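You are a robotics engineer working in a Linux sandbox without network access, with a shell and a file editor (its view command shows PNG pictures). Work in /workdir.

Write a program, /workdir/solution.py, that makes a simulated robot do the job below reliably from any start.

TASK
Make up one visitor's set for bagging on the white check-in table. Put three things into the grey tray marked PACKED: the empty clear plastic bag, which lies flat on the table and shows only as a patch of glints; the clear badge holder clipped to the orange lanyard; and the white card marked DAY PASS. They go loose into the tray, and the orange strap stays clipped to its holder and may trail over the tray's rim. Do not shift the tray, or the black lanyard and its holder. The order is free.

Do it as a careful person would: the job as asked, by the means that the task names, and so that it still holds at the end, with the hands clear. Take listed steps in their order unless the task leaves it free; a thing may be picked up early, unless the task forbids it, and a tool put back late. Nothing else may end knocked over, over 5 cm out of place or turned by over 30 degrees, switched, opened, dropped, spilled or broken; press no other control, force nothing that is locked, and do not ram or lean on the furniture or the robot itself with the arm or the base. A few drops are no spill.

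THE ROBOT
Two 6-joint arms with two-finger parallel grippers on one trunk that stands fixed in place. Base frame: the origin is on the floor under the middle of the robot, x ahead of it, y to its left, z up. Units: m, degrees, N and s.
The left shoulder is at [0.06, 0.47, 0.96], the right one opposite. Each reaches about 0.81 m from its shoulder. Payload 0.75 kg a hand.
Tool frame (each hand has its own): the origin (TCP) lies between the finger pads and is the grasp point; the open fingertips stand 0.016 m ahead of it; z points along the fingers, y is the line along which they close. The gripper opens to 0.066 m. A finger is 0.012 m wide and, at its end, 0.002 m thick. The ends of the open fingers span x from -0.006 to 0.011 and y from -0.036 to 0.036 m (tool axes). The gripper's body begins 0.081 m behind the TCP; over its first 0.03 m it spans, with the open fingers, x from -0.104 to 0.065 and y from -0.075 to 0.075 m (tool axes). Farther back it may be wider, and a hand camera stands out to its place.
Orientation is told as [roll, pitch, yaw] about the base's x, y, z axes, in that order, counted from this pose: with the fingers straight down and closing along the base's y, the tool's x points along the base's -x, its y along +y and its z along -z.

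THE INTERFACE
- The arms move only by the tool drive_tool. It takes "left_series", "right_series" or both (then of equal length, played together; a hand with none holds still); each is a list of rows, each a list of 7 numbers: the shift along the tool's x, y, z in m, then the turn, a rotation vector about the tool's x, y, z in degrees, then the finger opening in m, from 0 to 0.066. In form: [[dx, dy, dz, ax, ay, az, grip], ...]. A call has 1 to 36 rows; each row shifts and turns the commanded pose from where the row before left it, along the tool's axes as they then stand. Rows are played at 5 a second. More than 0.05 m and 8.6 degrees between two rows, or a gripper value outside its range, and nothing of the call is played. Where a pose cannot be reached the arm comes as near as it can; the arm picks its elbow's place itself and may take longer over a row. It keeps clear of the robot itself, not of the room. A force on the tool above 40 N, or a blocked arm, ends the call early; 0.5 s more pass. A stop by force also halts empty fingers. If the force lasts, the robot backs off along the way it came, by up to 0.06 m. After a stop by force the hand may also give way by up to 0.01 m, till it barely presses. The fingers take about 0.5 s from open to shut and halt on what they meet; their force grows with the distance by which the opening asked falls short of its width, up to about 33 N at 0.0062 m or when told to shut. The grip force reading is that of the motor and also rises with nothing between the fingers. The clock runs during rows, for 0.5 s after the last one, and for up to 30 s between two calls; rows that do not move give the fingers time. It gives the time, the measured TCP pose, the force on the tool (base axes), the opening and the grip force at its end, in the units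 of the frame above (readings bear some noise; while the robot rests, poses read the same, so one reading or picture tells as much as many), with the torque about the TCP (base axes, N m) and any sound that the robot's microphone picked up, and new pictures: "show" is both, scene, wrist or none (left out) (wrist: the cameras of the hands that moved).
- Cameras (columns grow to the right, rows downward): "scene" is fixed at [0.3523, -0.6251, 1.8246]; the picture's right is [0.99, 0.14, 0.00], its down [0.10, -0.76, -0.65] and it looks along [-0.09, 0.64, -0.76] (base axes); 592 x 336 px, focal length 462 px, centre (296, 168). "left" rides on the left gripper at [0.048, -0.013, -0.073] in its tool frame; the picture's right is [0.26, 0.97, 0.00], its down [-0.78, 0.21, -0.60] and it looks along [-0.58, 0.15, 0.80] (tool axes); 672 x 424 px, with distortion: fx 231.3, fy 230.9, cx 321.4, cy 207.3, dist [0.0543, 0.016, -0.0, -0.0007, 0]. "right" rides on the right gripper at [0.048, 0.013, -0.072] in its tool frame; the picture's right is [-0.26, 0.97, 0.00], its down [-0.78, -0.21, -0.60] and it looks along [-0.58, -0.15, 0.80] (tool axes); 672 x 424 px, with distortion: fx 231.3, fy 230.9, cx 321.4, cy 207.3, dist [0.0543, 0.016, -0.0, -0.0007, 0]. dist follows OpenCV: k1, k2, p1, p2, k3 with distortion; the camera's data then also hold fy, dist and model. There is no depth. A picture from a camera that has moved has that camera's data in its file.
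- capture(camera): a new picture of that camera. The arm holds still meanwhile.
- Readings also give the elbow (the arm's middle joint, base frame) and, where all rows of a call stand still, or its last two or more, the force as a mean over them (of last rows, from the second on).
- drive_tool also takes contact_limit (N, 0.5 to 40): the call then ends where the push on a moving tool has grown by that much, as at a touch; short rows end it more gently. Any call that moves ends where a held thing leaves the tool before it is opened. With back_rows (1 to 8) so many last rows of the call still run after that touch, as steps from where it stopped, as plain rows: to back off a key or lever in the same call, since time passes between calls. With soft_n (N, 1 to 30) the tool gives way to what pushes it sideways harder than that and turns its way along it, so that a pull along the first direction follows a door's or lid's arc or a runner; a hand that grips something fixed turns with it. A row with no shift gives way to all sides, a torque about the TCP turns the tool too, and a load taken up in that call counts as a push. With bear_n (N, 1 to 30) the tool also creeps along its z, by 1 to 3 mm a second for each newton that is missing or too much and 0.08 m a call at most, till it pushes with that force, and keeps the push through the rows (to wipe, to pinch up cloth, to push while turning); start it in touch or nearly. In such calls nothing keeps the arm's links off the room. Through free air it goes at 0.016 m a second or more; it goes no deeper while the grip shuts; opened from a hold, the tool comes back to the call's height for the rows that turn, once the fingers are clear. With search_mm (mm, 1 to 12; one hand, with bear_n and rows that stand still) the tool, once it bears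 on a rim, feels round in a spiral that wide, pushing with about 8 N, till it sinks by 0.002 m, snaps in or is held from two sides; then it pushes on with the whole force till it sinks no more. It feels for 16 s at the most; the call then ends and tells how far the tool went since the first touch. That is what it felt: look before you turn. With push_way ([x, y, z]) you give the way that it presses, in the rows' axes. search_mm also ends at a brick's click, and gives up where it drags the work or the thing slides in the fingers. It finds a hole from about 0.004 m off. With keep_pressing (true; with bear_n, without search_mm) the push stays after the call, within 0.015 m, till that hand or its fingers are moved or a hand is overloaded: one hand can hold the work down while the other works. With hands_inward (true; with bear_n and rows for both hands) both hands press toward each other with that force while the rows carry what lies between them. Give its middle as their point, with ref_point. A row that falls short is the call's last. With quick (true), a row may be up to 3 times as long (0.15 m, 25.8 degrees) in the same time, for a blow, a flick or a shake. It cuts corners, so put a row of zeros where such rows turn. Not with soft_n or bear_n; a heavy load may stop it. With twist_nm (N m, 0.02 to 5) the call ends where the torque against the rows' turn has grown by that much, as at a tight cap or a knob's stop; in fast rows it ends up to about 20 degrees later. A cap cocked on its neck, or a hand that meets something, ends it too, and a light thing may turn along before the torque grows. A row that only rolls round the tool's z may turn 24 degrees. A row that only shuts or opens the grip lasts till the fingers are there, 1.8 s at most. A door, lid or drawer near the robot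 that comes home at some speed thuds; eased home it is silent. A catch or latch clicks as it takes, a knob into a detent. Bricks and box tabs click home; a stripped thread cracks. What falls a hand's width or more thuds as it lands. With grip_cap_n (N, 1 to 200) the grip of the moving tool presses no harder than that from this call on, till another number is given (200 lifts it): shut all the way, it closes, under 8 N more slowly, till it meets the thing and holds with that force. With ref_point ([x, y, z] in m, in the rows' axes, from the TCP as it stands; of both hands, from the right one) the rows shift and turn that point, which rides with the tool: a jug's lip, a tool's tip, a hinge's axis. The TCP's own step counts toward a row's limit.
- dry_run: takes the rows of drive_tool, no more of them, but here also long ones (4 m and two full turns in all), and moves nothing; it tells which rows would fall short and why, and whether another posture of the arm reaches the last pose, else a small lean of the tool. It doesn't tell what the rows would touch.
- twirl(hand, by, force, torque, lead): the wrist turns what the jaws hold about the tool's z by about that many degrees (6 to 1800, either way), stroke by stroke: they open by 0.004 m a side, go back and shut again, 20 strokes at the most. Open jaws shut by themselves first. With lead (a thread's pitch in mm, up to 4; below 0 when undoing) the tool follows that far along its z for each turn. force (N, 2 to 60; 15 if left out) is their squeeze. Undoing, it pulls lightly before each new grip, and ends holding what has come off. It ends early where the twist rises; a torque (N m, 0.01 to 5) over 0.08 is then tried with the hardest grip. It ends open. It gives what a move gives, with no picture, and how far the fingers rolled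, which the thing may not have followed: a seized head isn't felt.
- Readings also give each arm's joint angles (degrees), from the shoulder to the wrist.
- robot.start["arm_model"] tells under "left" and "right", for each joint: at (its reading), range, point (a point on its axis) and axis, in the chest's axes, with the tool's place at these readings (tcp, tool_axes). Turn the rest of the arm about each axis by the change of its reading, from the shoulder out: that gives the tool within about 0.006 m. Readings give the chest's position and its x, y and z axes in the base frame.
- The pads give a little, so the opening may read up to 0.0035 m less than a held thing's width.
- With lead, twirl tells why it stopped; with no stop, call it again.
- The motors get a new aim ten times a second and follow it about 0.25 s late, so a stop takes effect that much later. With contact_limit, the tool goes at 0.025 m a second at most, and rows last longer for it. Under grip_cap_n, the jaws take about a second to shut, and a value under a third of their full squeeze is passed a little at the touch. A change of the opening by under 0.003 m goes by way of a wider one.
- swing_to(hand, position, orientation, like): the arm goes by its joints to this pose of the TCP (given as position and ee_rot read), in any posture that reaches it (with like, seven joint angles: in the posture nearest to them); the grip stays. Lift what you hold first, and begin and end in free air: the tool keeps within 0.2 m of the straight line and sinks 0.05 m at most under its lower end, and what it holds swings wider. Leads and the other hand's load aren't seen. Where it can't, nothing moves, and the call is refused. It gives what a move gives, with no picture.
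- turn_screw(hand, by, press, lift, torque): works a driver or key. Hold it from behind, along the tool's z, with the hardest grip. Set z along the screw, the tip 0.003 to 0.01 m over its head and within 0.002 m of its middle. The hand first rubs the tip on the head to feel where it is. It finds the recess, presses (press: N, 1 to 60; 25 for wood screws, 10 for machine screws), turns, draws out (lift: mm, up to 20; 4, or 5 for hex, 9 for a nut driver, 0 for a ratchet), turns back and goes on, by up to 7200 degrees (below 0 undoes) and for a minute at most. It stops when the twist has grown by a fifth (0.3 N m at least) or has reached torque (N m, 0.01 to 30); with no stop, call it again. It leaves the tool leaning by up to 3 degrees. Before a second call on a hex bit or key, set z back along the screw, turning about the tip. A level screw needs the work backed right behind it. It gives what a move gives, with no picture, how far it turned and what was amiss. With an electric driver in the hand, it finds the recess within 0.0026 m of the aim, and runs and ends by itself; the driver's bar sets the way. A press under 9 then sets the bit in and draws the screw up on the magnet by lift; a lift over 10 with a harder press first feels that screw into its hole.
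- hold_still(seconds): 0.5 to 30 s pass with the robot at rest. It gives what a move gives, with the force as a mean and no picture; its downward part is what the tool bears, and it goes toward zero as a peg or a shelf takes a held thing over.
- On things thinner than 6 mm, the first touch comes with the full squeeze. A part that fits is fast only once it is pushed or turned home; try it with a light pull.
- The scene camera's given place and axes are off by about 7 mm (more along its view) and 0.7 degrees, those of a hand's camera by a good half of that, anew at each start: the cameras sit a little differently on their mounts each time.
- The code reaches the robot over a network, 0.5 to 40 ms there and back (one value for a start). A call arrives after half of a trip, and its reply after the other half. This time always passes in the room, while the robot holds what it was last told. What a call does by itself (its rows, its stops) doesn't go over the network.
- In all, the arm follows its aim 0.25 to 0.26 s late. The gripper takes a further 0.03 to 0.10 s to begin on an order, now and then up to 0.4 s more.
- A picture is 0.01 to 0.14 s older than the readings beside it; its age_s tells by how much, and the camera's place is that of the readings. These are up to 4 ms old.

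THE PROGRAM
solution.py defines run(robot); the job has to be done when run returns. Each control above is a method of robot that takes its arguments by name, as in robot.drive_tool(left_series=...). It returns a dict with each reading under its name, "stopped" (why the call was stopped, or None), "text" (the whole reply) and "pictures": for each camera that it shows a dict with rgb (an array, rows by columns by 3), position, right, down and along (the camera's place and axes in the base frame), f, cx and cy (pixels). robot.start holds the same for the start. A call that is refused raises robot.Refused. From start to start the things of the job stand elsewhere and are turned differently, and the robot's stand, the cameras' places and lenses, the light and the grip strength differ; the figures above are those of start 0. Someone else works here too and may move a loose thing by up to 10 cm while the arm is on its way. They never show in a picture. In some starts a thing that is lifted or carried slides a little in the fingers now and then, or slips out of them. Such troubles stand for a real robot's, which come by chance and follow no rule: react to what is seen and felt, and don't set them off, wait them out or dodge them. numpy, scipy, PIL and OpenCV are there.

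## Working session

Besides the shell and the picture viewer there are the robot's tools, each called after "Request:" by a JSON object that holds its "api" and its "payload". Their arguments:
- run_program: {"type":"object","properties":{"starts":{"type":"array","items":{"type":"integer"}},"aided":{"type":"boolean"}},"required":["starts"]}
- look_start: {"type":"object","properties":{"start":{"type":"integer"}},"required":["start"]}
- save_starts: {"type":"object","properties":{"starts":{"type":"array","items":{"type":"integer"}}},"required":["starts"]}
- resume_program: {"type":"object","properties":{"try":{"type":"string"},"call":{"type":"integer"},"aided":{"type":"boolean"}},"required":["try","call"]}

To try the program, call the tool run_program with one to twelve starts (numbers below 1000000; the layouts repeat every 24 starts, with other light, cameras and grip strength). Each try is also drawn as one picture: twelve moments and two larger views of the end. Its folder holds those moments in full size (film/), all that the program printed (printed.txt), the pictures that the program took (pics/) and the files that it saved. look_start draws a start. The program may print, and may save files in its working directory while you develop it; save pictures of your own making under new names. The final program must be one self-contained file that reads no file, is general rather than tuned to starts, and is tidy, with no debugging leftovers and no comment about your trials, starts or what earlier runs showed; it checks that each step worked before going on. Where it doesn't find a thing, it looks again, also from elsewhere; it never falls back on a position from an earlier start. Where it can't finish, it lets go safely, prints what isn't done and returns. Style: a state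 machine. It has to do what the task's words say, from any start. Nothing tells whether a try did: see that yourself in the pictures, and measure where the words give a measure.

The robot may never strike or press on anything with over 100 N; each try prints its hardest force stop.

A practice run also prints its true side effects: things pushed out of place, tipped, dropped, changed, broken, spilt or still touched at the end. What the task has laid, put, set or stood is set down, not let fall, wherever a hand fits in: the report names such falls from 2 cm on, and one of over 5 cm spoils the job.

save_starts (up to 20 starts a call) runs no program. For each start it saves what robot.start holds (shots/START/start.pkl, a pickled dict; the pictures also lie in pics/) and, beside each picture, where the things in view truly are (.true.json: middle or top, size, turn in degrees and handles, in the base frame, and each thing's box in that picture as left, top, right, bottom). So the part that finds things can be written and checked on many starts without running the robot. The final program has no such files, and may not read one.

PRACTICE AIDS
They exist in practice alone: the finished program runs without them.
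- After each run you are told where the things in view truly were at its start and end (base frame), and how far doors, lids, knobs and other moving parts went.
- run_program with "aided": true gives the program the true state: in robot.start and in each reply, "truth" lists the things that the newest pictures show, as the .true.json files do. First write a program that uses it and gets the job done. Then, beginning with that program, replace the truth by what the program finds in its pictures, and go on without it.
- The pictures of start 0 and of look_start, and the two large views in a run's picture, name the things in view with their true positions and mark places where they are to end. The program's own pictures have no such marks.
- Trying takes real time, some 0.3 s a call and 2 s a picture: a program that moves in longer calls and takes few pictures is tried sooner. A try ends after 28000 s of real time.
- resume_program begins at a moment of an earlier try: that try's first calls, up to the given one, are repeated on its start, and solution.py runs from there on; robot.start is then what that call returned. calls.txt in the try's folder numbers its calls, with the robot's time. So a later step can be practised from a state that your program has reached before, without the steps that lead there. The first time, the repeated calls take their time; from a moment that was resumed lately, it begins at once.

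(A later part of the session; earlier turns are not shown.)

Request:
{"api": "run_program", "payload": {"starts": [5,6,22], "aided": true}}

```text
start 5: the program ran to its end; ended at 144 s after 89 calls; force stops 0; side effects: none; picture: runs/010_start5/film.png
truly, at the start (base frame, m): plastic bag middle [0.618, 0.213, 0.941], its own corners [[0.678, 0.147, 0.943], [0.702, 0.244, 0.941], [0.559, 0.279, 0.94], [0.535, 0.182, 0.941]], 100% lying open; packed tray middle [0.424, 0.041, 0.965], turned -176.0 degrees; orange lanyard's badge holder middle [0.332, -0.18, 0.942], turned 180.0 degrees; day pass middle [0.445, 0.29, 0.94], turned 173.0 degrees; swivel ring middle [0.405, -0.17, 0.942], turned to 0.0 degrees (shut 0.0, open 360.0); tape crimp middle [0.423, -0.163, 0.942], turned to -0.6 degrees (shut -170.0, open 170.0); orange lanyard middle [0.438, -0.161, 0.947], its own corners [[0.441, -0.166, 0.941], [0.441, -0.166, 0.943], [0.434, -0.148, 0.943], [0.434, -0.148, 0.941]], 75% lying open; short black lanyard middle [0.641, -0.324, 0.947], its own corners [[0.653, -0.23, 0.944], [0.671, -0.238, 0.946], [0.653, -0.23, 0.946], [0.671, -0.238, 0.944]], 80% lying open
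truly, at the end (base frame, m): plastic bag middle [0.41, 0.04, 0.954], its own corners [[0.435, -0.039, 0.96], [0.485, 0.042, 0.944], [0.391, 0.113, 0.962], [0.336, 0.048, 0.956]], 74% lying open; packed tray middle [0.422, 0.04, 0.965], turned -176.0 degrees; orange lanyard's badge holder middle [0.416, 0.063, 0.964], turned -131.0 degrees; day pass middle [0.426, 0.011, 0.943], turned 144.0 degrees; short black lanyard middle [0.641, -0.324, 0.947], its own corners [[0.653, -0.23, 0.944], [0.671, -0.238, 0.946], [0.653, -0.23, 0.946], [0.671, -0.238, 0.944]], 80% lying open; tape crimp middle [0.444, 0.118, 0.945], turned to 158.3 degrees (shut -170.0, open 170.0)
truly, parts that move: swivel ring turns from 0 (shut) to 360 (open) degrees: 0 at the start, 0 to 0 on the way, 0 at the end; tape crimp turns from -170 (shut) to 170 (open) degrees: -0.6 at the start, -0.6 to 158.3 on the way, 158.3 at the end; swivel ring turns from 0 (shut) to 360 (open) degrees: 0 at the start, 0 to 0 on the way, 0 at the end; swivel ring turns from 0 (shut) to 360 (open) degrees: 0 at the start, 0 to 0 on the way, 0 at the end; tape crimp turns from -170 (shut) to 170 (open) degrees: -0.6 at the start, -0.6 to -0.6 on the way, -0.6 at the end; tape crimp turns from -170 (shut) to 170 (open) degrees: -0.3 at the start, -0.3 to -0.3 on the way, -0.3 at the end; snap hook turns from -75 (shut) to 143 (open) degrees: 137.5 at the start, 137.5 to 137.5 on the way, 137.5 at the end; tape crimp turns from -170 (shut) to 170 (open) degrees: 161 at the start, 161 to 161 on the way, 161 at the end
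The day pass is in the tray.
The plastic bag is in the tray.
The orange lanyard's badge holder is in the tray.

start 6: the program ran to its end; ended at 266 s after 130 calls; force stops 0; side effects: lanyard orange holder was dropped, not set down; picture: runs/010_start6/film.png
truly, at the start (base frame, m): plastic bag middle [0.668, 0.263, 0.941], its own corners [[0.728, 0.197, 0.943], [0.752, 0.294, 0.941], [0.609, 0.329, 0.94], [0.585, 0.232, 0.941]], 100% lying open; packed tray middle [0.45, 0.082, 0.965], turned -6.0 degrees; orange lanyard's badge holder middle [0.382, -0.13, 0.942], turned 180.0 degrees; day pass middle [0.432, 0.321, 0.94], turned -83.0 degrees; tape crimp middle [0.473, -0.113, 0.942], turned to -0.6 degrees (shut -170.0, open 170.0); orange lanyard middle [0.488, -0.111, 0.947], its own corners [[0.491, -0.116, 0.941], [0.491, -0.116, 0.943], [0.484, -0.098, 0.943], [0.484, -0.098, 0.941]], 75% lying open
truly, at the end (base frame, m): plastic bag middle [0.447, 0.086, 0.957], its own corners [[0.398, 0.03, 0.964], [0.493, 0.027, 0.944], [0.488, 0.139, 0.971], [0.407, 0.144, 0.969]], 60% lying open; packed tray middle [0.45, 0.082, 0.965], turned -6.0 degrees; orange lanyard's badge holder middle [0.401, -0.153, 0.953], turned -81.0 degrees; day pass middle [0.364, 0.324, 0.94], turned -83.0 degrees; snap hook middle [0.402, -0.11, 0.95], turned to -61.4 degrees (shut -75.0, open 75.0); tape crimp middle [0.44, -0.121, 0.943], turned to -15.5 degrees (shut -170.0, open 170.0); orange lanyard middle [0.473, -0.117, 0.952], its own corners [[0.452, -0.135, 0.942], [0.452, -0.135, 0.944], [0.457, -0.116, 0.944], [0.457, -0.116, 0.942]], 60% lying open
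truly, parts that move: tape crimp turns from -170 (shut) to 170 (open) degrees: -0.6 at the start, -15.5 to -0.3 on the way, -15.5 at the end; swivel ring turns from 0 (shut) to 360 (open) degrees: 0 at the start, 0 to 0 on the way, 0 at the end; tape crimp turns from -170 (shut) to 170 (open) degrees: -0.6 at the start, -0.6 to -0.6 on the way, -0.6 at the end; tape crimp turns from -170 (shut) to 170 (open) degrees: -0.3 at the start, -0.3 to -0.3 on the way, -0.3 at the end; snap hook turns from -75 (shut) to 75 (open) degrees: -61.4 at the start, -61.4 to -61.4 on the way, -61.4 at the end
lay_flat (orange lanyard's badge holder): no way to lay it into the tray
lay_flat (orange lanyard's badge holder): no way to lay it into the tray
lay_flat (orange lanyard's badge holder): no way to lay it into the tray
lay_flat (orange lanyard's badge holder): no way to lay it into the tray
lay_flat (orange lanyard's badge holder): no way to lay it into the tray
lay_flat (orange lanyard's badge holder): no way to lay it into the tray
lay_flat (orange lanyard's badge holder): no way to lay it into the tray
lay_flat (orange lanyard's badge holder): no way to lay it into the tray
lay_flat (orange lanyard's badge holder): no way to lay it into the tray
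lay_flat (orange lanyard's badge holder): no way to lay it into the tray
lay_flat (orange lanyard's badge holder): no way to lay it into the tray
lay_flat (orange lanyard's badge holder): no way to lay it into the tray
NOT DONE: the day pass was not seen in the tray.
The plastic bag is in the tray.
NOT DONE: the orange lanyard's badge holder was not seen in the tray.

start 22: the program ran to its end; ended at 228 s after 132 calls; force stops 0; side effects: none; picture: runs/010_start22/film.png
truly, at the start (base frame, m): plastic bag middle [0.568, 0.213, 0.941], its own corners [[0.628, 0.147, 0.943], [0.652, 0.244, 0.941], [0.509, 0.279, 0.94], [0.485, 0.182, 0.941]], 100% lying open; packed tray middle [0.41, 0.04, 0.965], turned -90.0 degrees; orange lanyard's badge holder middle [0.282, -0.18, 0.942], turned 180.0 degrees; day pass middle [0.314, 0.225, 0.94], turned -82.0 degrees; swivel ring middle [0.355, -0.17, 0.942], turned to 0.0 degrees (shut 0.0, open 360.0); tape crimp middle [0.373, -0.163, 0.942], turned to -0.6 degrees (shut -170.0, open 170.0); orange lanyard middle [0.388, -0.161, 0.947], its own corners [[0.391, -0.166, 0.941], [0.391, -0.166, 0.943], [0.384, -0.148, 0.943], [0.384, -0.148, 0.941]], 75% lying open; short black lanyard middle [0.591, -0.324, 0.947], its own corners [[0.603, -0.23, 0.944], [0.621, -0.238, 0.946], [0.603, -0.23, 0.946], [0.621, -0.238, 0.944]], 80% lying open
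truly, at the end (base frame, m): plastic bag middle [0.365, 0.059, 0.963], its own corners [[0.404, -0.01, 0.949], [0.43, 0.084, 0.943], [0.338, 0.117, 0.998], [0.305, 0.043, 0.985]], 60% lying open; packed tray middle [0.41, 0.04, 0.965], turned -90.0 degrees; orange lanyard's badge holder middle [0.423, 0.041, 0.955], turned -172.0 degrees; day pass middle [0.262, 0.236, 0.94], turned -82.0 degrees; short black lanyard middle [0.591, -0.324, 0.947], its own corners [[0.603, -0.23, 0.944], [0.621, -0.238, 0.946], [0.603, -0.23, 0.946], [0.621, -0.238, 0.944]], 80% lying open
truly, parts that move: swivel ring turns from 0 (shut) to 360 (open) degrees: 0 at the start, 0 to 0 on the way, 0 at the end; tape crimp turns from -170 (shut) to 170 (open) degrees: -0.6 at the start, -0.6 to -0.3 on the way, -0.3 at the end; swivel ring turns from 0 (shut) to 360 (open) degrees: 0 at the start, 0 to 0 on the way, 0 at the end; snap hook turns from -75 (shut) to 143 (open) degrees: 137.5 at the start, 137.5 to 137.5 on the way, 137.5 at the end; swivel ring turns from 0 (shut) to 360 (open) degrees: 0 at the start, 0 to 0 on the way, 0 at the end; tape crimp turns from -170 (shut) to 170 (open) degrees: -0.6 at the start, -0.6 to -0.4 on the way, -0.4 at the end; tape crimp turns from -170 (shut) to 170 (open) degrees: -0.3 at the start, -0.3 to -0.3 on the way, -0.3 at the end; tape crimp turns from -170 (shut) to 170 (open) degrees: -30.9 at the start, -30.9 to -30.9 on the way, -30.9 at the end
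NOT DONE: the day pass was not seen in the tray.
The plastic bag is in the tray.
The orange lanyard's badge holder is in the tray.
```

```bash
cd /workdir && ls . src dev runs && wc -l src/*.py && cat src/p1.py
```

```text
.:
dev
pics
runs
shots
solution.py
src
start0
v

dev:
build.py
camerr.py
e1.py
e2.py
e3.py
e4.py
e5.py
fing.py
fing2.py
fit1.py
fit2.py
hook.py
k1.py
lg.py
lib0.py
med_left.npy
med_right.npy
mont.py
mp.py
plate.py
rp.py
sh.py
t1.py
t2.py
t3.py

runs:
003_start0
004_start12
004_start14
005_start0
006_start0
007_start0
008_start0
009_start0
010_start22
010_start5
010_start6

src:
p1.py
p2.py
p3.py
p4.py
p5.py
  193 src/p1.py
  385 src/p2.py
  118 src/p3.py
  188 src/p4.py
  374 src/p5.py
 1258 total
"""Pack a visitor's set: day pass, plastic bag and badge holder go into the grey tray.

The card and the holder are pinched where they overhang the table's edge, and are slid there
first if need be. The bag is pinched up from above. Every picture refines one joint estimate
of the things' places and of the errors of the arms and the cameras.
"""
import enum
import itertools
from collections import namedtuple

import cv2
import numpy as np

HANDS = ("left", "right")
UP = np.array([0.0, 0.0, 1.0])
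DEG = np.pi / 180

# The things, in metres.
SIZES = {"card": (0.127, 0.076), "holder": (0.104, 0.072), "bag": (0.147, 0.100),
         "tray": (0.260, 0.200)}
THICKNESS = {"card": 0.0004, "holder": 0.003}
TABLE_HEIGHT = 0.94
TRAY_HEIGHT = 0.05
TRAY_FLOOR = 0.003

# The gripper, in its tool frame. Finger points count y outward from the finger's inner face.
FULLY_OPEN = 0.066
TIP = 0.016
LENS = np.array([0.048, 0.0, -0.073])
BODY_BOXES = [((-0.04, 0.04), (-0.078, 0.078), (-0.13, -0.081)),
              ((-0.14, 0.0), (-0.03, 0.03), (-0.14, -0.081)),
              ((0.03, 0.068), (-0.03, 0.03), (-0.11, -0.068))]
FINGER_EDGES = np.array([[[0.0115, 0.0165, -0.0095], [0.006, 0.003, 0.016]],
                         [[0.006, 0.001, 0.016], [-0.006, 0.001, 0.016]],
                         [[-0.006, 0.001, 0.016], [-0.009, 0.001, -0.0095]]])
FINGER_HULL = np.array([[0.006, 0.0, 0.016], [-0.006, 0.0, 0.016], [0.006, 0.003, 0.016],
                        [-0.006, 0.003, 0.016], [0.017, 0.03, -0.035], [-0.014, 0.03, -0.035],
                        [0.031, 0.004, -0.06], [0.031, 0.02, -0.06], [-0.018, 0.0, -0.06],
                        [-0.022, 0.0, -0.081], [-0.022, 0.04, -0.081]])


# ---------------------------------------------------------------- geometry

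def rotation(vector):
    return cv2.Rodrigues(np.asarray(vector, float))[0]


def rotation_vector(matrix):
    return cv2.Rodrigues(np.ascontiguousarray(matrix))[0].ravel()


def pose(position, axes):
    """The 4 x 4 matrix of a frame."""
    frame = np.eye(4)
    frame[:3, :3], frame[:3, 3] = axes, position
    return frame


def inverse(frame):
    return pose(-frame[:3, :3].T @ frame[:3, 3], frame[:3, :3].T)


def apply(frame, points):
    return np.asarray(points, float) @ frame[:3, :3].T + frame[:3, 3]


def shifted(frame, shift):
    return pose(frame[:3, 3] + shift, frame[:3, :3])


def blend(start, end, part):
    turn = rotation_vector(start[:3, :3].T @ end[:3, :3])
    return pose(start[:3, 3] + part * (end[:3, 3] - start[:3, 3]),
                start[:3, :3] @ rotation(part * turn))


def lattice(box, count):
    """Points spread through a box, so many along each of its ranges."""
    return np.array(list(itertools.product(*(np.linspace(*span, count) for span in box))))


def heading(angle):
    return np.array([np.cos(angle), np.sin(angle), 0.0])


def bearing(vector):
    return np.arctan2(vector[1], vector[0])


def wrapped(angle, period=2 * np.pi):
    return (angle + period / 2) % period - period / 2


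def downward(yaw, lean=0.0, toward=0.0):
    """Tool axes with the fingers down, turned by yaw, then leaning in the direction toward."""
    return rotation(lean * heading(toward - np.pi / 2)) @ rotation(yaw * UP) @ np.diag([-1.0, 1, -1])


def edgewise(direction, dip, side):
    """Tool axes with one finger above the other, pointing in a direction and down by dip; the
    camera is to the left for side 1, to the right for -1."""
    z = np.cos(dip) * heading(direction) - np.sin(dip) * UP
    x = side * heading(direction + np.pi / 2)
    return np.column_stack([x, np.cross(z, x), z])


class Rectangle(namedtuple("Rectangle", "centre yaw size")):
    """A level rectangle; size is along and across yaw."""

    @property
    def frame(self):
        return pose(self.centre, rotation(self.yaw * UP))

    def corners(self):
        signs = np.array([[1, -1, 0], [1, 1, 0], [-1, 1, 0], [-1, -1, 0]])
        return apply(self.frame, signs * [self.size[0] / 2, self.size[1] / 2, 0])

    def surface(self, count=15):
        return apply(self.frame, lattice([(-0.5, 0.5)] * 2, count) * self.size @ np.eye(2, 3))

    def moved(self, shift):
        return self._replace(centre=self.centre + shift)

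    def distance(self, points):
        """How far points lie outside, seen from above; negative inside."""
        over = np.abs(apply(inverse(self.frame), points)[..., :2]) - np.array(self.size) / 2
        return np.linalg.norm(np.maximum(over, 0), axis=-1) + np.minimum(over.max(axis=-1), 0)


class Kinematics:
    """The six moving joints of one arm."""

    JOINTS = [0, 1, 3, 4, 5, 6]

    def __init__(self, start, hand):
        model = start["arm_model"][hand]
        chest = np.array(start["chest position"])
        self.at = np.array(model["at"])[self.JOINTS] * DEG
        self.low, self.high = np.array(model["range"])[self.JOINTS].T * DEG
        self.points = np.array(model["point"])[self.JOINTS] + chest
        self.axes = np.array(model["axis"])[self.JOINTS]
        self.home = pose(model["tcp"] + chest, rotation(rotation_vector(
            np.array(model["tool_axes"]).T @ downward(0))) @ downward(0))
        self.shoulder = self.points[1]

    def chain(self, joints):
        """The tool's pose, and a point and the axis of every joint."""
        turn, shift, points, axes = np.eye(3), np.zeros(3), [], []
        for point, axis, angle in zip(self.points, self.axes, joints - self.at):
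            points.append(turn @ point + shift)
            axes.append(turn @ axis)
            turn = turn @ rotation(axis * angle)
            shift = points[-1] - turn @ point
        return pose(shift, turn) @ self.home, np.array(points), np.array(axes)

    def solve(self, target, joints):
        """The joint angles near the given ones that reach target, or None."""
        for _ in range(40):
            tool, points, axes = self.chain(joints)
            error = np.r_[target[:3, 3] - tool[:3, 3],
                          0.2 * rotation_vector(target[:3, :3] @ tool[:3, :3].T)]
            if np.linalg.norm(error) < 2e-4:
                return joints
            slope = np.vstack([np.cross(axes, tool[:3, 3] - points).T, 0.2 * axes.T])
            step = np.linalg.solve(slope.T @ slope + 2e-5 * np.eye(6), slope.T @ error)
            joints = joints + step * min(1.0, 0.3 / np.abs(step).max())
        return None


Reading = namedtuple("Reading", "tool joints width squeeze")


def read_arm(reply, hand):
    roll, pitch, yaw = np.array(reply[hand + "_ee_rot"]) * DEG
    axes = rotation(yaw * UP) @ rotation([0, pitch, 0]) @ rotation([roll, 0, 0]) @ downward(0)
    return Reading(pose(reply[hand + "_position"], axes),
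                   np.array(reply[hand + "_joint angles"])[Kinematics.JOINTS] * DEG,
                   reply[hand + "_width"], reply[hand + "_grasp_force"])


def on_finger(points, side, width):
    """Finger points in the tool frame, for the finger on that side (1 or -1) of the opening."""
    return (points + [0, width / 2, 0]) * [1, side, 1]



BODY_POINTS = np.vstack([lattice(box, 11) for box in BODY_BOXES])
FINGER_POINTS = np.vstack([np.linspace(a, b, 8) for a, b in itertools.combinations(FINGER_HULL, 2)])


def hand_points(width):
    """Points all over the gripper, in the tool frame."""
    return np.vstack([BODY_POINTS, on_finger(FINGER_POINTS, 1, width), on_finger(FINGER_POINTS, -1, width)])
```

```bash
cd /workdir && cat src/p2.py
```

```text
# ---------------------------------------------------------------- pictures

def blurred(image, sigma):
    return cv2.GaussianBlur(image.astype(np.float32), (0, 0), sigma)


def disc(radius):
    return cv2.getStructuringElement(cv2.MORPH_ELLIPSE, (2 * radius + 1, 2 * radius + 1))


def grown(mask, radius):
    return cv2.dilate(mask.astype(np.uint8), disc(radius)) > 0


def sample(image, pixels):
    """The image's values at a grid of pixel places; zero outside it."""
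    return cv2.remap(image.astype(np.float32), pixels.astype(np.float32), None, cv2.INTER_LINEAR)


class Shot:
    """A picture, the readings beside it, and the feature images drawn from it."""

    def __init__(self, name, picture, readings):
        self.name, self.readings = name, dict(readings)
        self.read_camera = pose(picture["position"], np.column_stack(
            [picture["right"], picture["down"], picture["along"]]))
        self.focal = np.array([picture["f"], picture.get("fy", picture["f"])])
        self.middle = np.array([picture["cx"], picture["cy"]])
        self.distortion = picture.get("dist", np.zeros(5))
        self.rgb = np.asarray(picture["rgb"], np.float32)
        red, green, blue = np.moveaxis(blurred(self.rgb, 0.8) + 6, 2, 0)
        self.grey = (red + green + blue) / 3
        self.light = np.log(self.grey)
        dimness = np.maximum(np.percentile(self.light, 85) - 0.4 - self.light, 0)
        self.pale_violet = blurred(np.log(blue / green), 0.8) - 0.3 * dimness
        self.orange = (red > 2.4 * blue) & (red > 1.4 * green) & (red > 70)
        self.clear = np.ones(red.shape, bool)

    def project(self, camera, points):
        local = apply(inverse(camera), points)
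        x, y = np.moveaxis(np.clip(local[..., :2] / np.maximum(local[..., 2:], 1e-4), -4, 4), -1, 0)
        k1, k2, p1, p2, k3 = self.distortion
        r2 = x * x + y * y
        scale = 1 + r2 * (k1 + r2 * (k2 + r2 * k3))
        bent = np.stack([x * scale + 2 * p1 * x * y + p2 * (r2 + 2 * x * x),
                         y * scale + p1 * (r2 + 2 * y * y) + 2 * p2 * x * y], axis=-1)
        return bent * self.focal + self.middle

    def on_level(self, camera, pixels, height):
        """Where the downward rays through these pixels meet the level at that height."""
        if not len(pixels):
            return np.zeros((0, 3))
        flat = cv2.undistortPoints(((pixels - self.middle) / self.focal)[:, None], np.eye(3),
                                   np.array(self.distortion, float))[:, 0]
        rays = np.column_stack([flat, np.ones(len(flat))]) @ camera[:3, :3].T
        rays = rays[rays[:, 2] < -0.05]
        return camera[:3, 3] + rays * (height - camera[2, 3]) / rays[:, 2:]

    def covered(self, camera, points):
        """The pixels that the hull of these points covers."""
        mask = np.zeros(self.clear.shape, np.uint8)
        ahead = points[apply(inverse(camera), points)[:, 2] > 0.005]
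        if len(ahead):
            cv2.fillConvexPoly(mask, cv2.convexHull(self.project(camera, ahead).astype(np.int32)), 1)
        return mask > 0


class Plan:
    """A square piece of a picture redrawn as seen from straight above; columns are x, rows y."""

    def __init__(self, shot, camera, centre, radius, cell):
        self.centre, self.cell, self.half = np.asarray(centre, float), cell, int(radius / cell)
        steps = np.arange(-self.half, self.half + 1) * cell
        x, y = np.meshgrid(steps, steps)
        self.points = np.dstack([x, y, np.zeros_like(x)]) + self.centre
        self.pixels = shot.project(camera, self.points)
        self.seen = self.of(shot.clear) > 0.99

    def of(self, image):
        return sample(image, self.pixels)

    def turned_steps(self, feature, usable, yaws):
        """For each yaw: the feature's steps along and across it and where they count, in a
        plan turned by that yaw."""
        image = blurred(self.of(feature), 0.7)
        kernel = np.array([[-1, 0, 0, 0, 1]], np.float32)
        layers = np.dstack([cv2.filter2D(image, -1, kernel), cv2.filter2D(image, -1, kernel.T),
                            ~grown(~usable, 3)]).astype(np.float32)
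        for yaw in yaws:
            matrix = cv2.getRotationMatrix2D((self.half, self.half), yaw / DEG, 1)
            dx, dy, counts = cv2.split(cv2.warpAffine(layers, matrix, image.shape))
            cos, sin = np.float32([np.cos(yaw), np.sin(yaw)])
            yield yaw, cos * dx + sin * dy, cos * dy - sin * dx, counts

    def place(self, yaw, column, row):
        """The base-frame point of a cell of the plan turned by yaw."""
        return self.centre + rotation(yaw * UP) @ [column - self.half, row - self.half, 0] * self.cell

    def rectangles(self, feature, usable, size_at, contrast, slack):
        """Rectangles whose inside is higher in the feature, as (score, rectangle), best first.

        A side that shows counts for a rectangle, one that should show and doesn't counts
        against it, and a hidden one is left out. A full outline scores 1.
        """
        found, reach = [], 2 * round(slack / self.cell) + 1
        for yaw, along, across, counts in self.turned_steps(feature, usable, np.arange(0, 180, 4) * DEG):
            size = size_at(yaw)
            length, width = (round(side / self.cell / 2) for side in size)
            total = 0
            for axis, step, other, offset, span in ((1, along, across, length, width),
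                                                    (0, across, along, width, length)):
                side_shape = (1, 2 * span + 1) if axis else (2 * span + 1, 1)
                slack_shape = (1, reach) if axis else (reach, 1)
                for sign in (1, -1):
                    vote = (np.clip((sign * step - np.abs(other)) / contrast, 0, 1) - 0.35) * counts
                    side = cv2.boxFilter(vote, -1, side_shape, normalize=False, borderType=cv2.BORDER_CONSTANT)
                    side = 0.9 * cv2.dilate(side, np.ones(slack_shape, np.uint8)) + 0.1 * side
                    total = total + np.roll(side, sign * offset, axis)
            inner = total[width:-width, length:-length]
            _, best, _, (column, row) = cv2.minMaxLoc(inner)
            centre = self.place(yaw, column + length, row + width)
            found.append((best / (2.6 * (length + width)), Rectangle(centre, yaw, size)))
        return sorted(found, key=lambda item: -item[0])


# ---------------------------------------------------------------- the estimate

class World:
    """A Kalman filter over the places of the table, tray, card and holder, the cameras' seats
    on their mounts and the offsets of the arms' joints, fed with outlines found in pictures."""

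    MOUNT = [0.004] * 3 + [0.4 * DEG] * 3
    OFFSETS = np.array([1.2, 0.6, 0.7, 3.0, 2.0, 3.5]) * DEG
    LOOSE = [0.1, 0.1, 0.5]
    SPREADS = {"scene": [0.007, 0.007, 0.012] + [0.7 * DEG] * 3, "left": MOUNT, "right": MOUNT,
               "left joints": OFFSETS, "right joints": OFFSETS, "height": [0.005],
               "edge": [0.1, 0.5], "tray": LOOSE, "card": LOOSE, "holder": LOOSE}
    CONTRAST = {"fingers": 0.35, "edge": 0.15, "tray": 0.15, "card": 0.025, "holder": 0.025}

    def __init__(self, start):
        self.kinematics = {hand: Kinematics(start, hand) for hand in HANDS}
        ends = np.cumsum([len(spread) for spread in self.SPREADS.values()])
        self.slot = {name: np.arange(end - len(spread), end)
                     for (name, spread), end in zip(self.SPREADS.items(), ends)}
        self.state = np.zeros(ends[-1])
        self.covariance = np.diag(np.concatenate(list(self.SPREADS.values())) ** 2)
        self.state[self.slot["height"]] = TABLE_HEIGHT

    def part(self, name, state=None):
        return (self.state if state is None else state)[self.slot[name]]

    @property
    def height(self):
        return self.part("height")[0]

    def table(self, state=None):
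        """The table's frame: on its near edge, x pointing onto the table."""
        x, yaw = self.part("edge", state)
        return pose([x, 0, self.part("height", state)[0]], rotation(yaw * UP))

    def inset(self, points):
        """How far points lie inside the table's near edge."""
        return apply(inverse(self.table()), points)[..., 0]

    def thing(self, name, state=None):
        x, y, yaw = self.part(name, state)
        return Rectangle(np.array([x, y, self.part("height", state)[0]]), yaw, SIZES[name])

    def tray_clearance(self, points):
        """How near the points come to the tray's walls."""
        above = np.maximum(points[:, 2] - self.height - TRAY_HEIGHT, 0)
        return np.hypot(self.thing("tray").distance(points), above).min()

    def clearance(self, points):
        """How near the points come to the table or the tray."""
        above = np.maximum(points[:, 2] - self.height, 0)
        return min(np.hypot(np.minimum(self.inset(points), 0), above).min(), self.tray_clearance(points))

    def correction(self, hand, joints, state=None):
        """What turns a read pose of the hand into its true pose."""
        chain = self.kinematics[hand].chain
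        return chain(joints + self.part(hand + " joints", state))[0] @ inverse(chain(joints)[0])

    def tool(self, hand, reading, state=None):
        return self.correction(hand, reading.joints, state) @ reading.tool

    def camera(self, shot, state=None):
        seat = self.part(shot.name, state)
        camera = shot.read_camera @ pose(seat[:3], rotation(seat[3:]))
        if shot.name in HANDS:
            return self.correction(shot.name, shot.readings[shot.name].joints, state) @ camera
        return camera

    def plan(self, shot, centre, radius, cell, above=0.0):
        return Plan(shot, self.camera(shot), [centre[0], centre[1], self.height + above], radius, cell)

    def mask_robot(self, shot):
        """Mark the parts of a picture that the robot itself hides."""
        hulls = []
        for hand in HANDS if shot.name == "scene" else [shot.name]:
            reading = shot.readings[hand]
            tool = self.tool(hand, reading)
            hulls += [apply(tool, on_finger(FINGER_HULL, side, reading.width)) for side in (1, -1)]
            if shot.name == "scene":
                hulls += [apply(tool, lattice(box, 2)) for box in BODY_BOXES]
                links = self.kinematics[hand].chain(reading.joints)[1][[1, 2, 4, 5]]
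                padding = lattice([(-0.03, 0.03)] * 3, 2)
                hulls += [np.vstack([near + padding, far + padding]) for near, far in zip(links, links[1:])]
        camera = self.camera(shot)
        shot.clear = ~grown(np.any([shot.covered(camera, hull) for hull in hulls], axis=0), 5)

    def tray_mask(self, shot):
        length, width = SIZES["tray"]
        box = lattice([(-length / 2, length / 2), (-width / 2, width / 2), (0, TRAY_HEIGHT)], 6)
        return shot.covered(self.camera(shot), apply(self.thing("tray").frame, box))

    def outline(self, name, shot, viewpoint, state):
        """The lines of an outline as seen from viewpoint, each with the higher side on its left."""
        if name == "fingers":
            reading = shot.readings[shot.name]
            lines = [on_finger(FINGER_EDGES, side, reading.width)[:, ::-side] for side in (1, -1)]
            return apply(self.tool(shot.name, reading, state), np.vstack(lines))
        if name == "edge":
            ends = np.array([[0, y, 0] for y in np.linspace(0.6, -0.45, 8)])
            return apply(self.table(state), np.stack([ends[:-1], ends[1:]], axis=1))
        corners = self.thing(name, state).corners()
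        lines = np.stack([corners, np.roll(corners, -1, axis=0)], axis=1)
        if name == "tray":
            hidden_foot = np.cross(lines[:, 1] - lines[:, 0], viewpoint - lines[:, 0])[:, 2] > 0
            lines[hidden_foot] += TRAY_HEIGHT * UP
            return lines[:, ::-1]
        return lines + (0.002 * UP if name == "holder" else 0)

    @staticmethod
    def slope(function, state, columns):
        """The function's value and its derivative by the given columns of the state."""
        value = function(state)
        slope = np.zeros((len(value), len(state)))
        for column in columns:
            nudged = state.copy()
            nudged[column] += 1e-5
            slope[:, column] = (function(nudged) - value) / 1e-5
        return value, slope

    def fuse(self, misfit, columns, mean, covariance, state, tolerance):
        """Combine a prior with misfits given in standard deviations; those far beyond the
        tolerance count little. Returns the state, its covariance and the cost."""
        information = np.linalg.inv(covariance)
        for _ in range(2):
            value, slope = self.slope(misfit, state, columns)
            step = np.zeros(len(state))
            for scale in (8, 4, 2, 1, 1, 1):
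                weighted = slope.T / (1 + ((value + slope @ step) / (scale * tolerance)) ** 2) ** 2
                posterior = np.linalg.inv(information + weighted @ slope)
                step = posterior @ (information @ (mean - state) - weighted @ value)
            state = state + step
        squares = misfit(state) ** 2
        cost = (state - mean) @ information @ (state - mean) + np.sum(squares / (1 + squares / tolerance ** 2))
        return state, (posterior + posterior.T) / 2, cost

    def released(self, name, values):
        """State and covariance with all that is known of one thing replaced by a rough guess."""
        state, covariance, slot = self.state.copy(), self.covariance.copy(), self.slot[name]
        state[slot] = values
        covariance[slot, :] = covariance[:, slot] = 0
        covariance[slot, slot] = np.array(self.SPREADS[name]) ** 2
        return state, covariance

    def forget(self, name):
        self.state, self.covariance = self.released(name, self.part(name))

    def loosen(self, hand):
        """Allow for the joints' offsets changing a little with the posture."""
        slot = self.slot[hand + " joints"]
        self.covariance[slot, slot] += (0.05 * self.OFFSETS) ** 2

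    def follow(self, shot, name, guess=None, slack=0.01):
        """Fit an outline to the picture, from a fresh guess of its place or else from where it
        is believed to be. Tells whether most of the outline in view was found, and in a
        believable place; only then does the estimate change."""
        mean, covariance = self.state, self.covariance
        if name != "fingers":
            mean, covariance = self.released(name, self.part(name) if guess is None else guess)
        viewpoint = self.camera(shot)[:3, 3]
        columns = np.concatenate([self.slot[part] for part in (shot.name, shot.name + " joints", "height", name)
                                  if part in self.slot])
        parts = np.linspace(0.08, 0.92, 5 if name == "fingers" else 20)[:, None]

        def points(state, ahead=0.0):
            lines = self.outline(name, shot, viewpoint, state)[:, None]
            return (lines[:, :, 0] + (parts + ahead) * (lines[:, :, 1] - lines[:, :, 0])).reshape(-1, 3)

        def pixels(state, ahead=0.0):
            return shot.project(self.camera(shot, state), points(state, ahead))

        def tangents(state):
            ahead = pixels(state, 0.01) - pixels(state)
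            return ahead / (np.linalg.norm(ahead, axis=1, keepdims=True) + 1e-9)

        per_metre = shot.focal[0] / np.linalg.norm(points(mean) - viewpoint, axis=1)
        noise = np.hypot(1.2, 0.0012 * per_metre)
        reach = slack * per_metre
        if guess is None:
            left = tangents(mean) @ [[0, -1], [1, 0]]
            slope = self.slope(lambda state: np.sum(pixels(state) * left, axis=1), mean, columns)[1]
            reach += 3 * np.sqrt(np.sum(slope @ self.covariance * slope, axis=1))
        usable = self.stands_out(name, points(mean), viewpoint)
        among_shadows = (name == "tray") & (points(mean)[:, 2] < self.height + TRAY_HEIGHT / 2)
        doubt = np.where(among_shadows | (shot.name == "scene"), 0.06 * per_metre, noise)
        state = mean
        for narrowing in (1.0, 0.4, 0.1):
            radius = np.minimum(narrowing * reach + 2 * noise, 55)
            spots, left, in_view, found = self.seek(shot, name, pixels(state), tangents(state), radius)
            in_view &= usable
            found &= in_view
            if found.sum() < 15:
                return False

            def misfit(state, spots=spots, left=left, found=found):
                return (np.sum((pixels(state) - spots) * left, axis=1) / doubt)[found]

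            state, posterior, cost = self.fuse(misfit, columns, mean, covariance, state, 1.8 + 2 * narrowing)
        share = np.sum(np.abs(misfit(state)) < 1.5) / in_view.sum()
        surprise = (state - mean) @ np.linalg.solve(covariance, state - mean)
        trace("follow", name, shot, share, spots[found], pixels(state)[in_view], pixels(mean)[in_view])
        trace("surprise", name, surprise)
        if share < 0.6 or surprise > 30:
            return False
        if name != "fingers":
            before = self.state.copy()
            yaw = self.slot[name][-1]
            before[yaw] = state[yaw] + wrapped(before[yaw] - state[yaw], np.pi)
            unmoved = self.fuse(misfit, columns, before, self.covariance, state, 2.0)
            trace("unmoved", unmoved[2] - cost)
            if unmoved[2] < cost + 20:
                state, posterior, _ = unmoved
            elif guess is None and (share < 0.85 or found.sum() < 25):
                return False
        self.state, self.covariance = state, posterior
        return True

    def stands_out(self, name, points, viewpoint):
        """Which points of an outline are neither covered nor lost against what lies behind."""
        if name == "edge":
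            sight_at_rim = points + (viewpoint - points) * TRAY_HEIGHT / max(viewpoint[2] - self.height, 0.06)
            gaps = [self.thing(other).distance(points) for other in ("tray", "card", "holder")]
            return np.min([*gaps, self.thing("tray").distance(sight_at_rim)], axis=0) > 0.02
        if name == "tray":
            rays = points - viewpoint
            behind = viewpoint + rays * ((self.height - viewpoint[2]) / np.minimum(rays[:, 2:], -1e-3))
            return (self.inset(behind) > 0.012) & (np.linalg.norm(behind - points, axis=1) < 0.25)
        return np.ones(len(points), bool)

    def seek(self, shot, name, pixels, tangents, radius):
        """Search across a line, at each of its pixels, for the step that marks it."""
        left = tangents @ [[0, -1], [1, 0]]
        offsets = np.arange(-58, 58.1, 0.5)
        across = pixels[:, None] + offsets[:, None] * left[:, None]
        feature = np.exp(shot.pale_violet) if name == "holder" else shot.grey
        profile = np.mean([sample(feature, across + shift * tangents[:, None]) for shift in range(-3, 4)], axis=0)
        clear = np.ones_like(shot.clear) if name == "fingers" else shot.clear
        free = sample(~grown(shot.orange, 3) & np.pad(clear[4:-4, 4:-4], 4), across) > 0.99
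        offsets, free = offsets[3:-3], free[:, 6:] & free[:, :-6]
        high, low = profile[:, 6:], profile[:, :-6]
        step = (high - low) * free
        peaks = (step >= np.roll(step, 1, axis=1)) & (step >= np.roll(step, -1, axis=1))
        peaks &= np.roll(free, 1, axis=1) & np.roll(free, -1, axis=1) & (np.abs(offsets) <= radius[:, None])
        peaks &= step > self.CONTRAST[name] * low
        unlike_shadow = {"edge": high ** 4, "tray": 1 / (low + 1)}.get(name, 1)
        merit = step * peaks * unlike_shadow * (1 - 0.4 * (offsets / radius[:, None]) ** 2)
        spots = pixels + offsets[merit.argmax(axis=1), None] * left
        return spots, left, free[:, len(offsets) // 2], peaks.any(axis=1)

    def touched(self, hand, reading, above):
        """Learn from the fingertips resting that far above the table."""
        tips = np.vstack([on_finger(FINGER_HULL[:2], side, reading.width) for side in (1, -1)])

        def misfit(state):
            lowest = apply(self.tool(hand, reading, state), tips)[:, 2].min()
            return (lowest - above - self.part("height", state)) / 0.001

        columns = np.r_[self.slot[hand + " joints"], self.slot["height"]]
        self.state, self.covariance, _ = self.fuse(misfit, columns, self.state, self.covariance, self.state, 4)
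```

```bash
cd /workdir && cat src/p3.py
```

```text
# ---------------------------------------------------------------- finding things

WORKSPACE = np.array([0.48, 0.05, TABLE_HEIGHT])


def find_edge(world, shot):
    """Place the table's near edge: the longest step from dark to bright in front of the robot."""
    plan = world.plan(shot, WORKSPACE, 0.55, 0.004)
    lines = []
    for yaw, along, across, counts in plan.turned_steps(shot.light, plan.seen, np.arange(-30, 31) * DEG):
        matrix = cv2.getRotationMatrix2D((plan.half, plan.half), yaw / DEG, 1)
        beyond = np.roll(cv2.warpAffine(plan.of(shot.grey), matrix, plan.seen.shape), -4, axis=1)
        votes = np.sum(np.clip((along - np.abs(across)) / 0.4, 0, 1) * counts * beyond, axis=0)
        lines.append((votes.max(), yaw, plan.place(yaw, votes.argmax(), plan.half)))
    _, yaw, point = max(lines, key=lambda line: line[0])
    return world.follow(shot, "edge", [point[0] + point[1] * np.tan(yaw), yaw], 0.012)


def find_tray(world, shot):
    """Place the tray by its dark outline, which its walls widen along the line of sight."""
    plan = world.plan(shot, WORKSPACE, 0.45, 0.004, TRAY_HEIGHT / 2)
    sight = plan.centre - world.camera(shot)[:3, 3]

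    def size_at(yaw):
        return SIZES["tray"] + np.abs(rotation(-yaw * UP) @ sight * TRAY_HEIGHT / sight[2])[:2]

    backdrop = world.inset(plan.points - sight * TRAY_HEIGHT / 2 / sight[2]) > 0.005
    usable = plan.seen & backdrop & (plan.of(shot.orange) < 0.1)
    darkness = np.percentile(shot.grey, 85) / shot.grey
    score, tray = plan.rectangles(darkness, usable, size_at, 0.6, 0.008)[0]
    trace("tray", shot.name, score)
    return score > 0.25 and world.follow(shot, "tray", [*tray.centre[:2], tray.yaw], 0.02)


def best_flat(plan, shot, name, usable):
    """The card, a little brighter than what it lies on, or the holder, a little more violet and
    always beside the orange strap, as a rectangle; None if no outline is good enough."""
    strap = plan.of(shot.orange) > 0.1
    if name == "holder":
        beside_strap = cv2.distanceTransform(np.uint8(~strap), cv2.DIST_L2, 3) * plan.cell < 0.17
        feature, contrast, usable = shot.pale_violet, 0.04, usable & beside_strap & ~strap
        least = 0.38 if shot.name == "scene" else 0.3
    else:
        feature, contrast, least, usable = shot.light, 0.05, 0.5, usable & ~grown(strap, 20)
    score, found = plan.rectangles(feature, usable & plan.seen, lambda yaw: SIZES[name], contrast, 0.004)[0]
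    trace(name, shot.name, score)
    return found if score > least else None


def strap_places(world, shot):
    """Three places along the orange strap, from near to far; none if it doesn't show."""
    rows, columns = np.nonzero(~grown(~shot.orange, 1))
    points = shot.on_level(world.camera(shot), np.column_stack([columns, rows]), world.height)
    points = points[(np.linalg.norm(points - WORKSPACE, axis=1) < 0.55) & (world.inset(points) > -0.03)]
    if len(points) < 30:
        return []
    parts = np.array_split(points[np.argsort(world.inset(points))], 5)
    return [np.median(part, axis=0) for part in parts[::2]]


def glints(world, shot, where, above):
    """The small bright specks on plain ground, taken to lie that far above the table."""
    grey = blurred(shot.rgb.mean(axis=2), 0.5) + 6
    ground = cv2.medianBlur(np.clip(grey, 1, 255).astype(np.uint8), 11).astype(np.float32)
    grain = 1.5 * np.median(np.abs(grey - ground))
    lines = ground
    for angle in np.arange(0, 180, 15) * DEG:
        dx, dy = np.round(5 * heading(angle)[:2]).astype(int).tolist()
        stroke = cv2.line(np.zeros((11, 11), np.uint8), (5, 5), (5 + dx, 5 + dy), 1)
        lines = np.maximum(lines, cv2.morphologyEx(grey, cv2.MORPH_OPEN, stroke | stroke[::-1, ::-1]))
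    specks = (grey - lines > 0.06 * ground + 3 * grain) & (grey >= cv2.dilate(grey, disc(2)))
    specks &= grey - lines > 0.6 * (grey - ground)
    plain = cv2.erode(shot.grey, disc(5)) > 0.8 * ground - 3 * grain
    rows, columns = np.nonzero(specks & plain & where & shot.clear & ~grown(shot.orange, 6))
    return shot.on_level(world.camera(shot), np.column_stack([columns, rows]), world.height + above)


def glint_patch(points):
    """The bag as the rectangle around the densest bag-sized patch of glints, or None."""
    cells = np.unique(np.round(points / 0.006), axis=0) * 0.006
    if len(cells) < 8:
        return None
    closeness = np.exp(-np.sum((cells[:, None] - cells) ** 2, axis=2) / 0.05 ** 2)
    patch = cells[[closeness.sum(axis=1).argmax()]]
    for _ in range(4):
        patch = cells[np.linalg.norm(cells - patch.mean(axis=0), axis=1) < 0.095]
    middle, size, turn = cv2.minAreaRect(patch[:, :2].astype(np.float32))
    trace("bag", size, len(patch))
    if len(patch) < 8 or min(size) < 0.035:
        return None
    return Rectangle(np.r_[(middle + patch.mean(axis=0)[:2]) / 2, points[0, 2]], turn * DEG, size)


def find_on_table(world, shot, name, near, radius):
    """A thing's rectangle if it shows on the table within about that radius, else None."""
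    outside = ~world.tray_mask(shot)
    if name == "bag":
        points = glints(world, shot, outside, 0.0)
        return glint_patch(points[(world.inset(points) > 0.015) & (np.linalg.norm(points - near, axis=1) < radius)])
    plan = world.plan(shot, near, radius, 0.002)
    found = best_flat(plan, shot, name, plan.of(outside) > 0.9)
    if found and world.follow(shot, name, [*found.centre[:2], found.yaw]):
        return world.thing(name)
    return None


def find_in_tray(world, shot, name):
    """A thing's rectangle if it shows inside the tray, else None."""
    tray = world.thing("tray")
    if name == "bag":
        points = glints(world, shot, shot.clear, 0.015)
        found = glint_patch(points[(tray.distance(points) < 0.08) & (world.inset(points) > 0)])
    else:
        plan = world.plan(shot, tray.centre, 0.2, 0.002, TRAY_FLOOR if name == "card" else 0.012)
        found = best_flat(plan, shot, name, tray.distance(plan.points) < 0.02)
    return found if found and tray.distance(found.centre) < -0.025 else None
```

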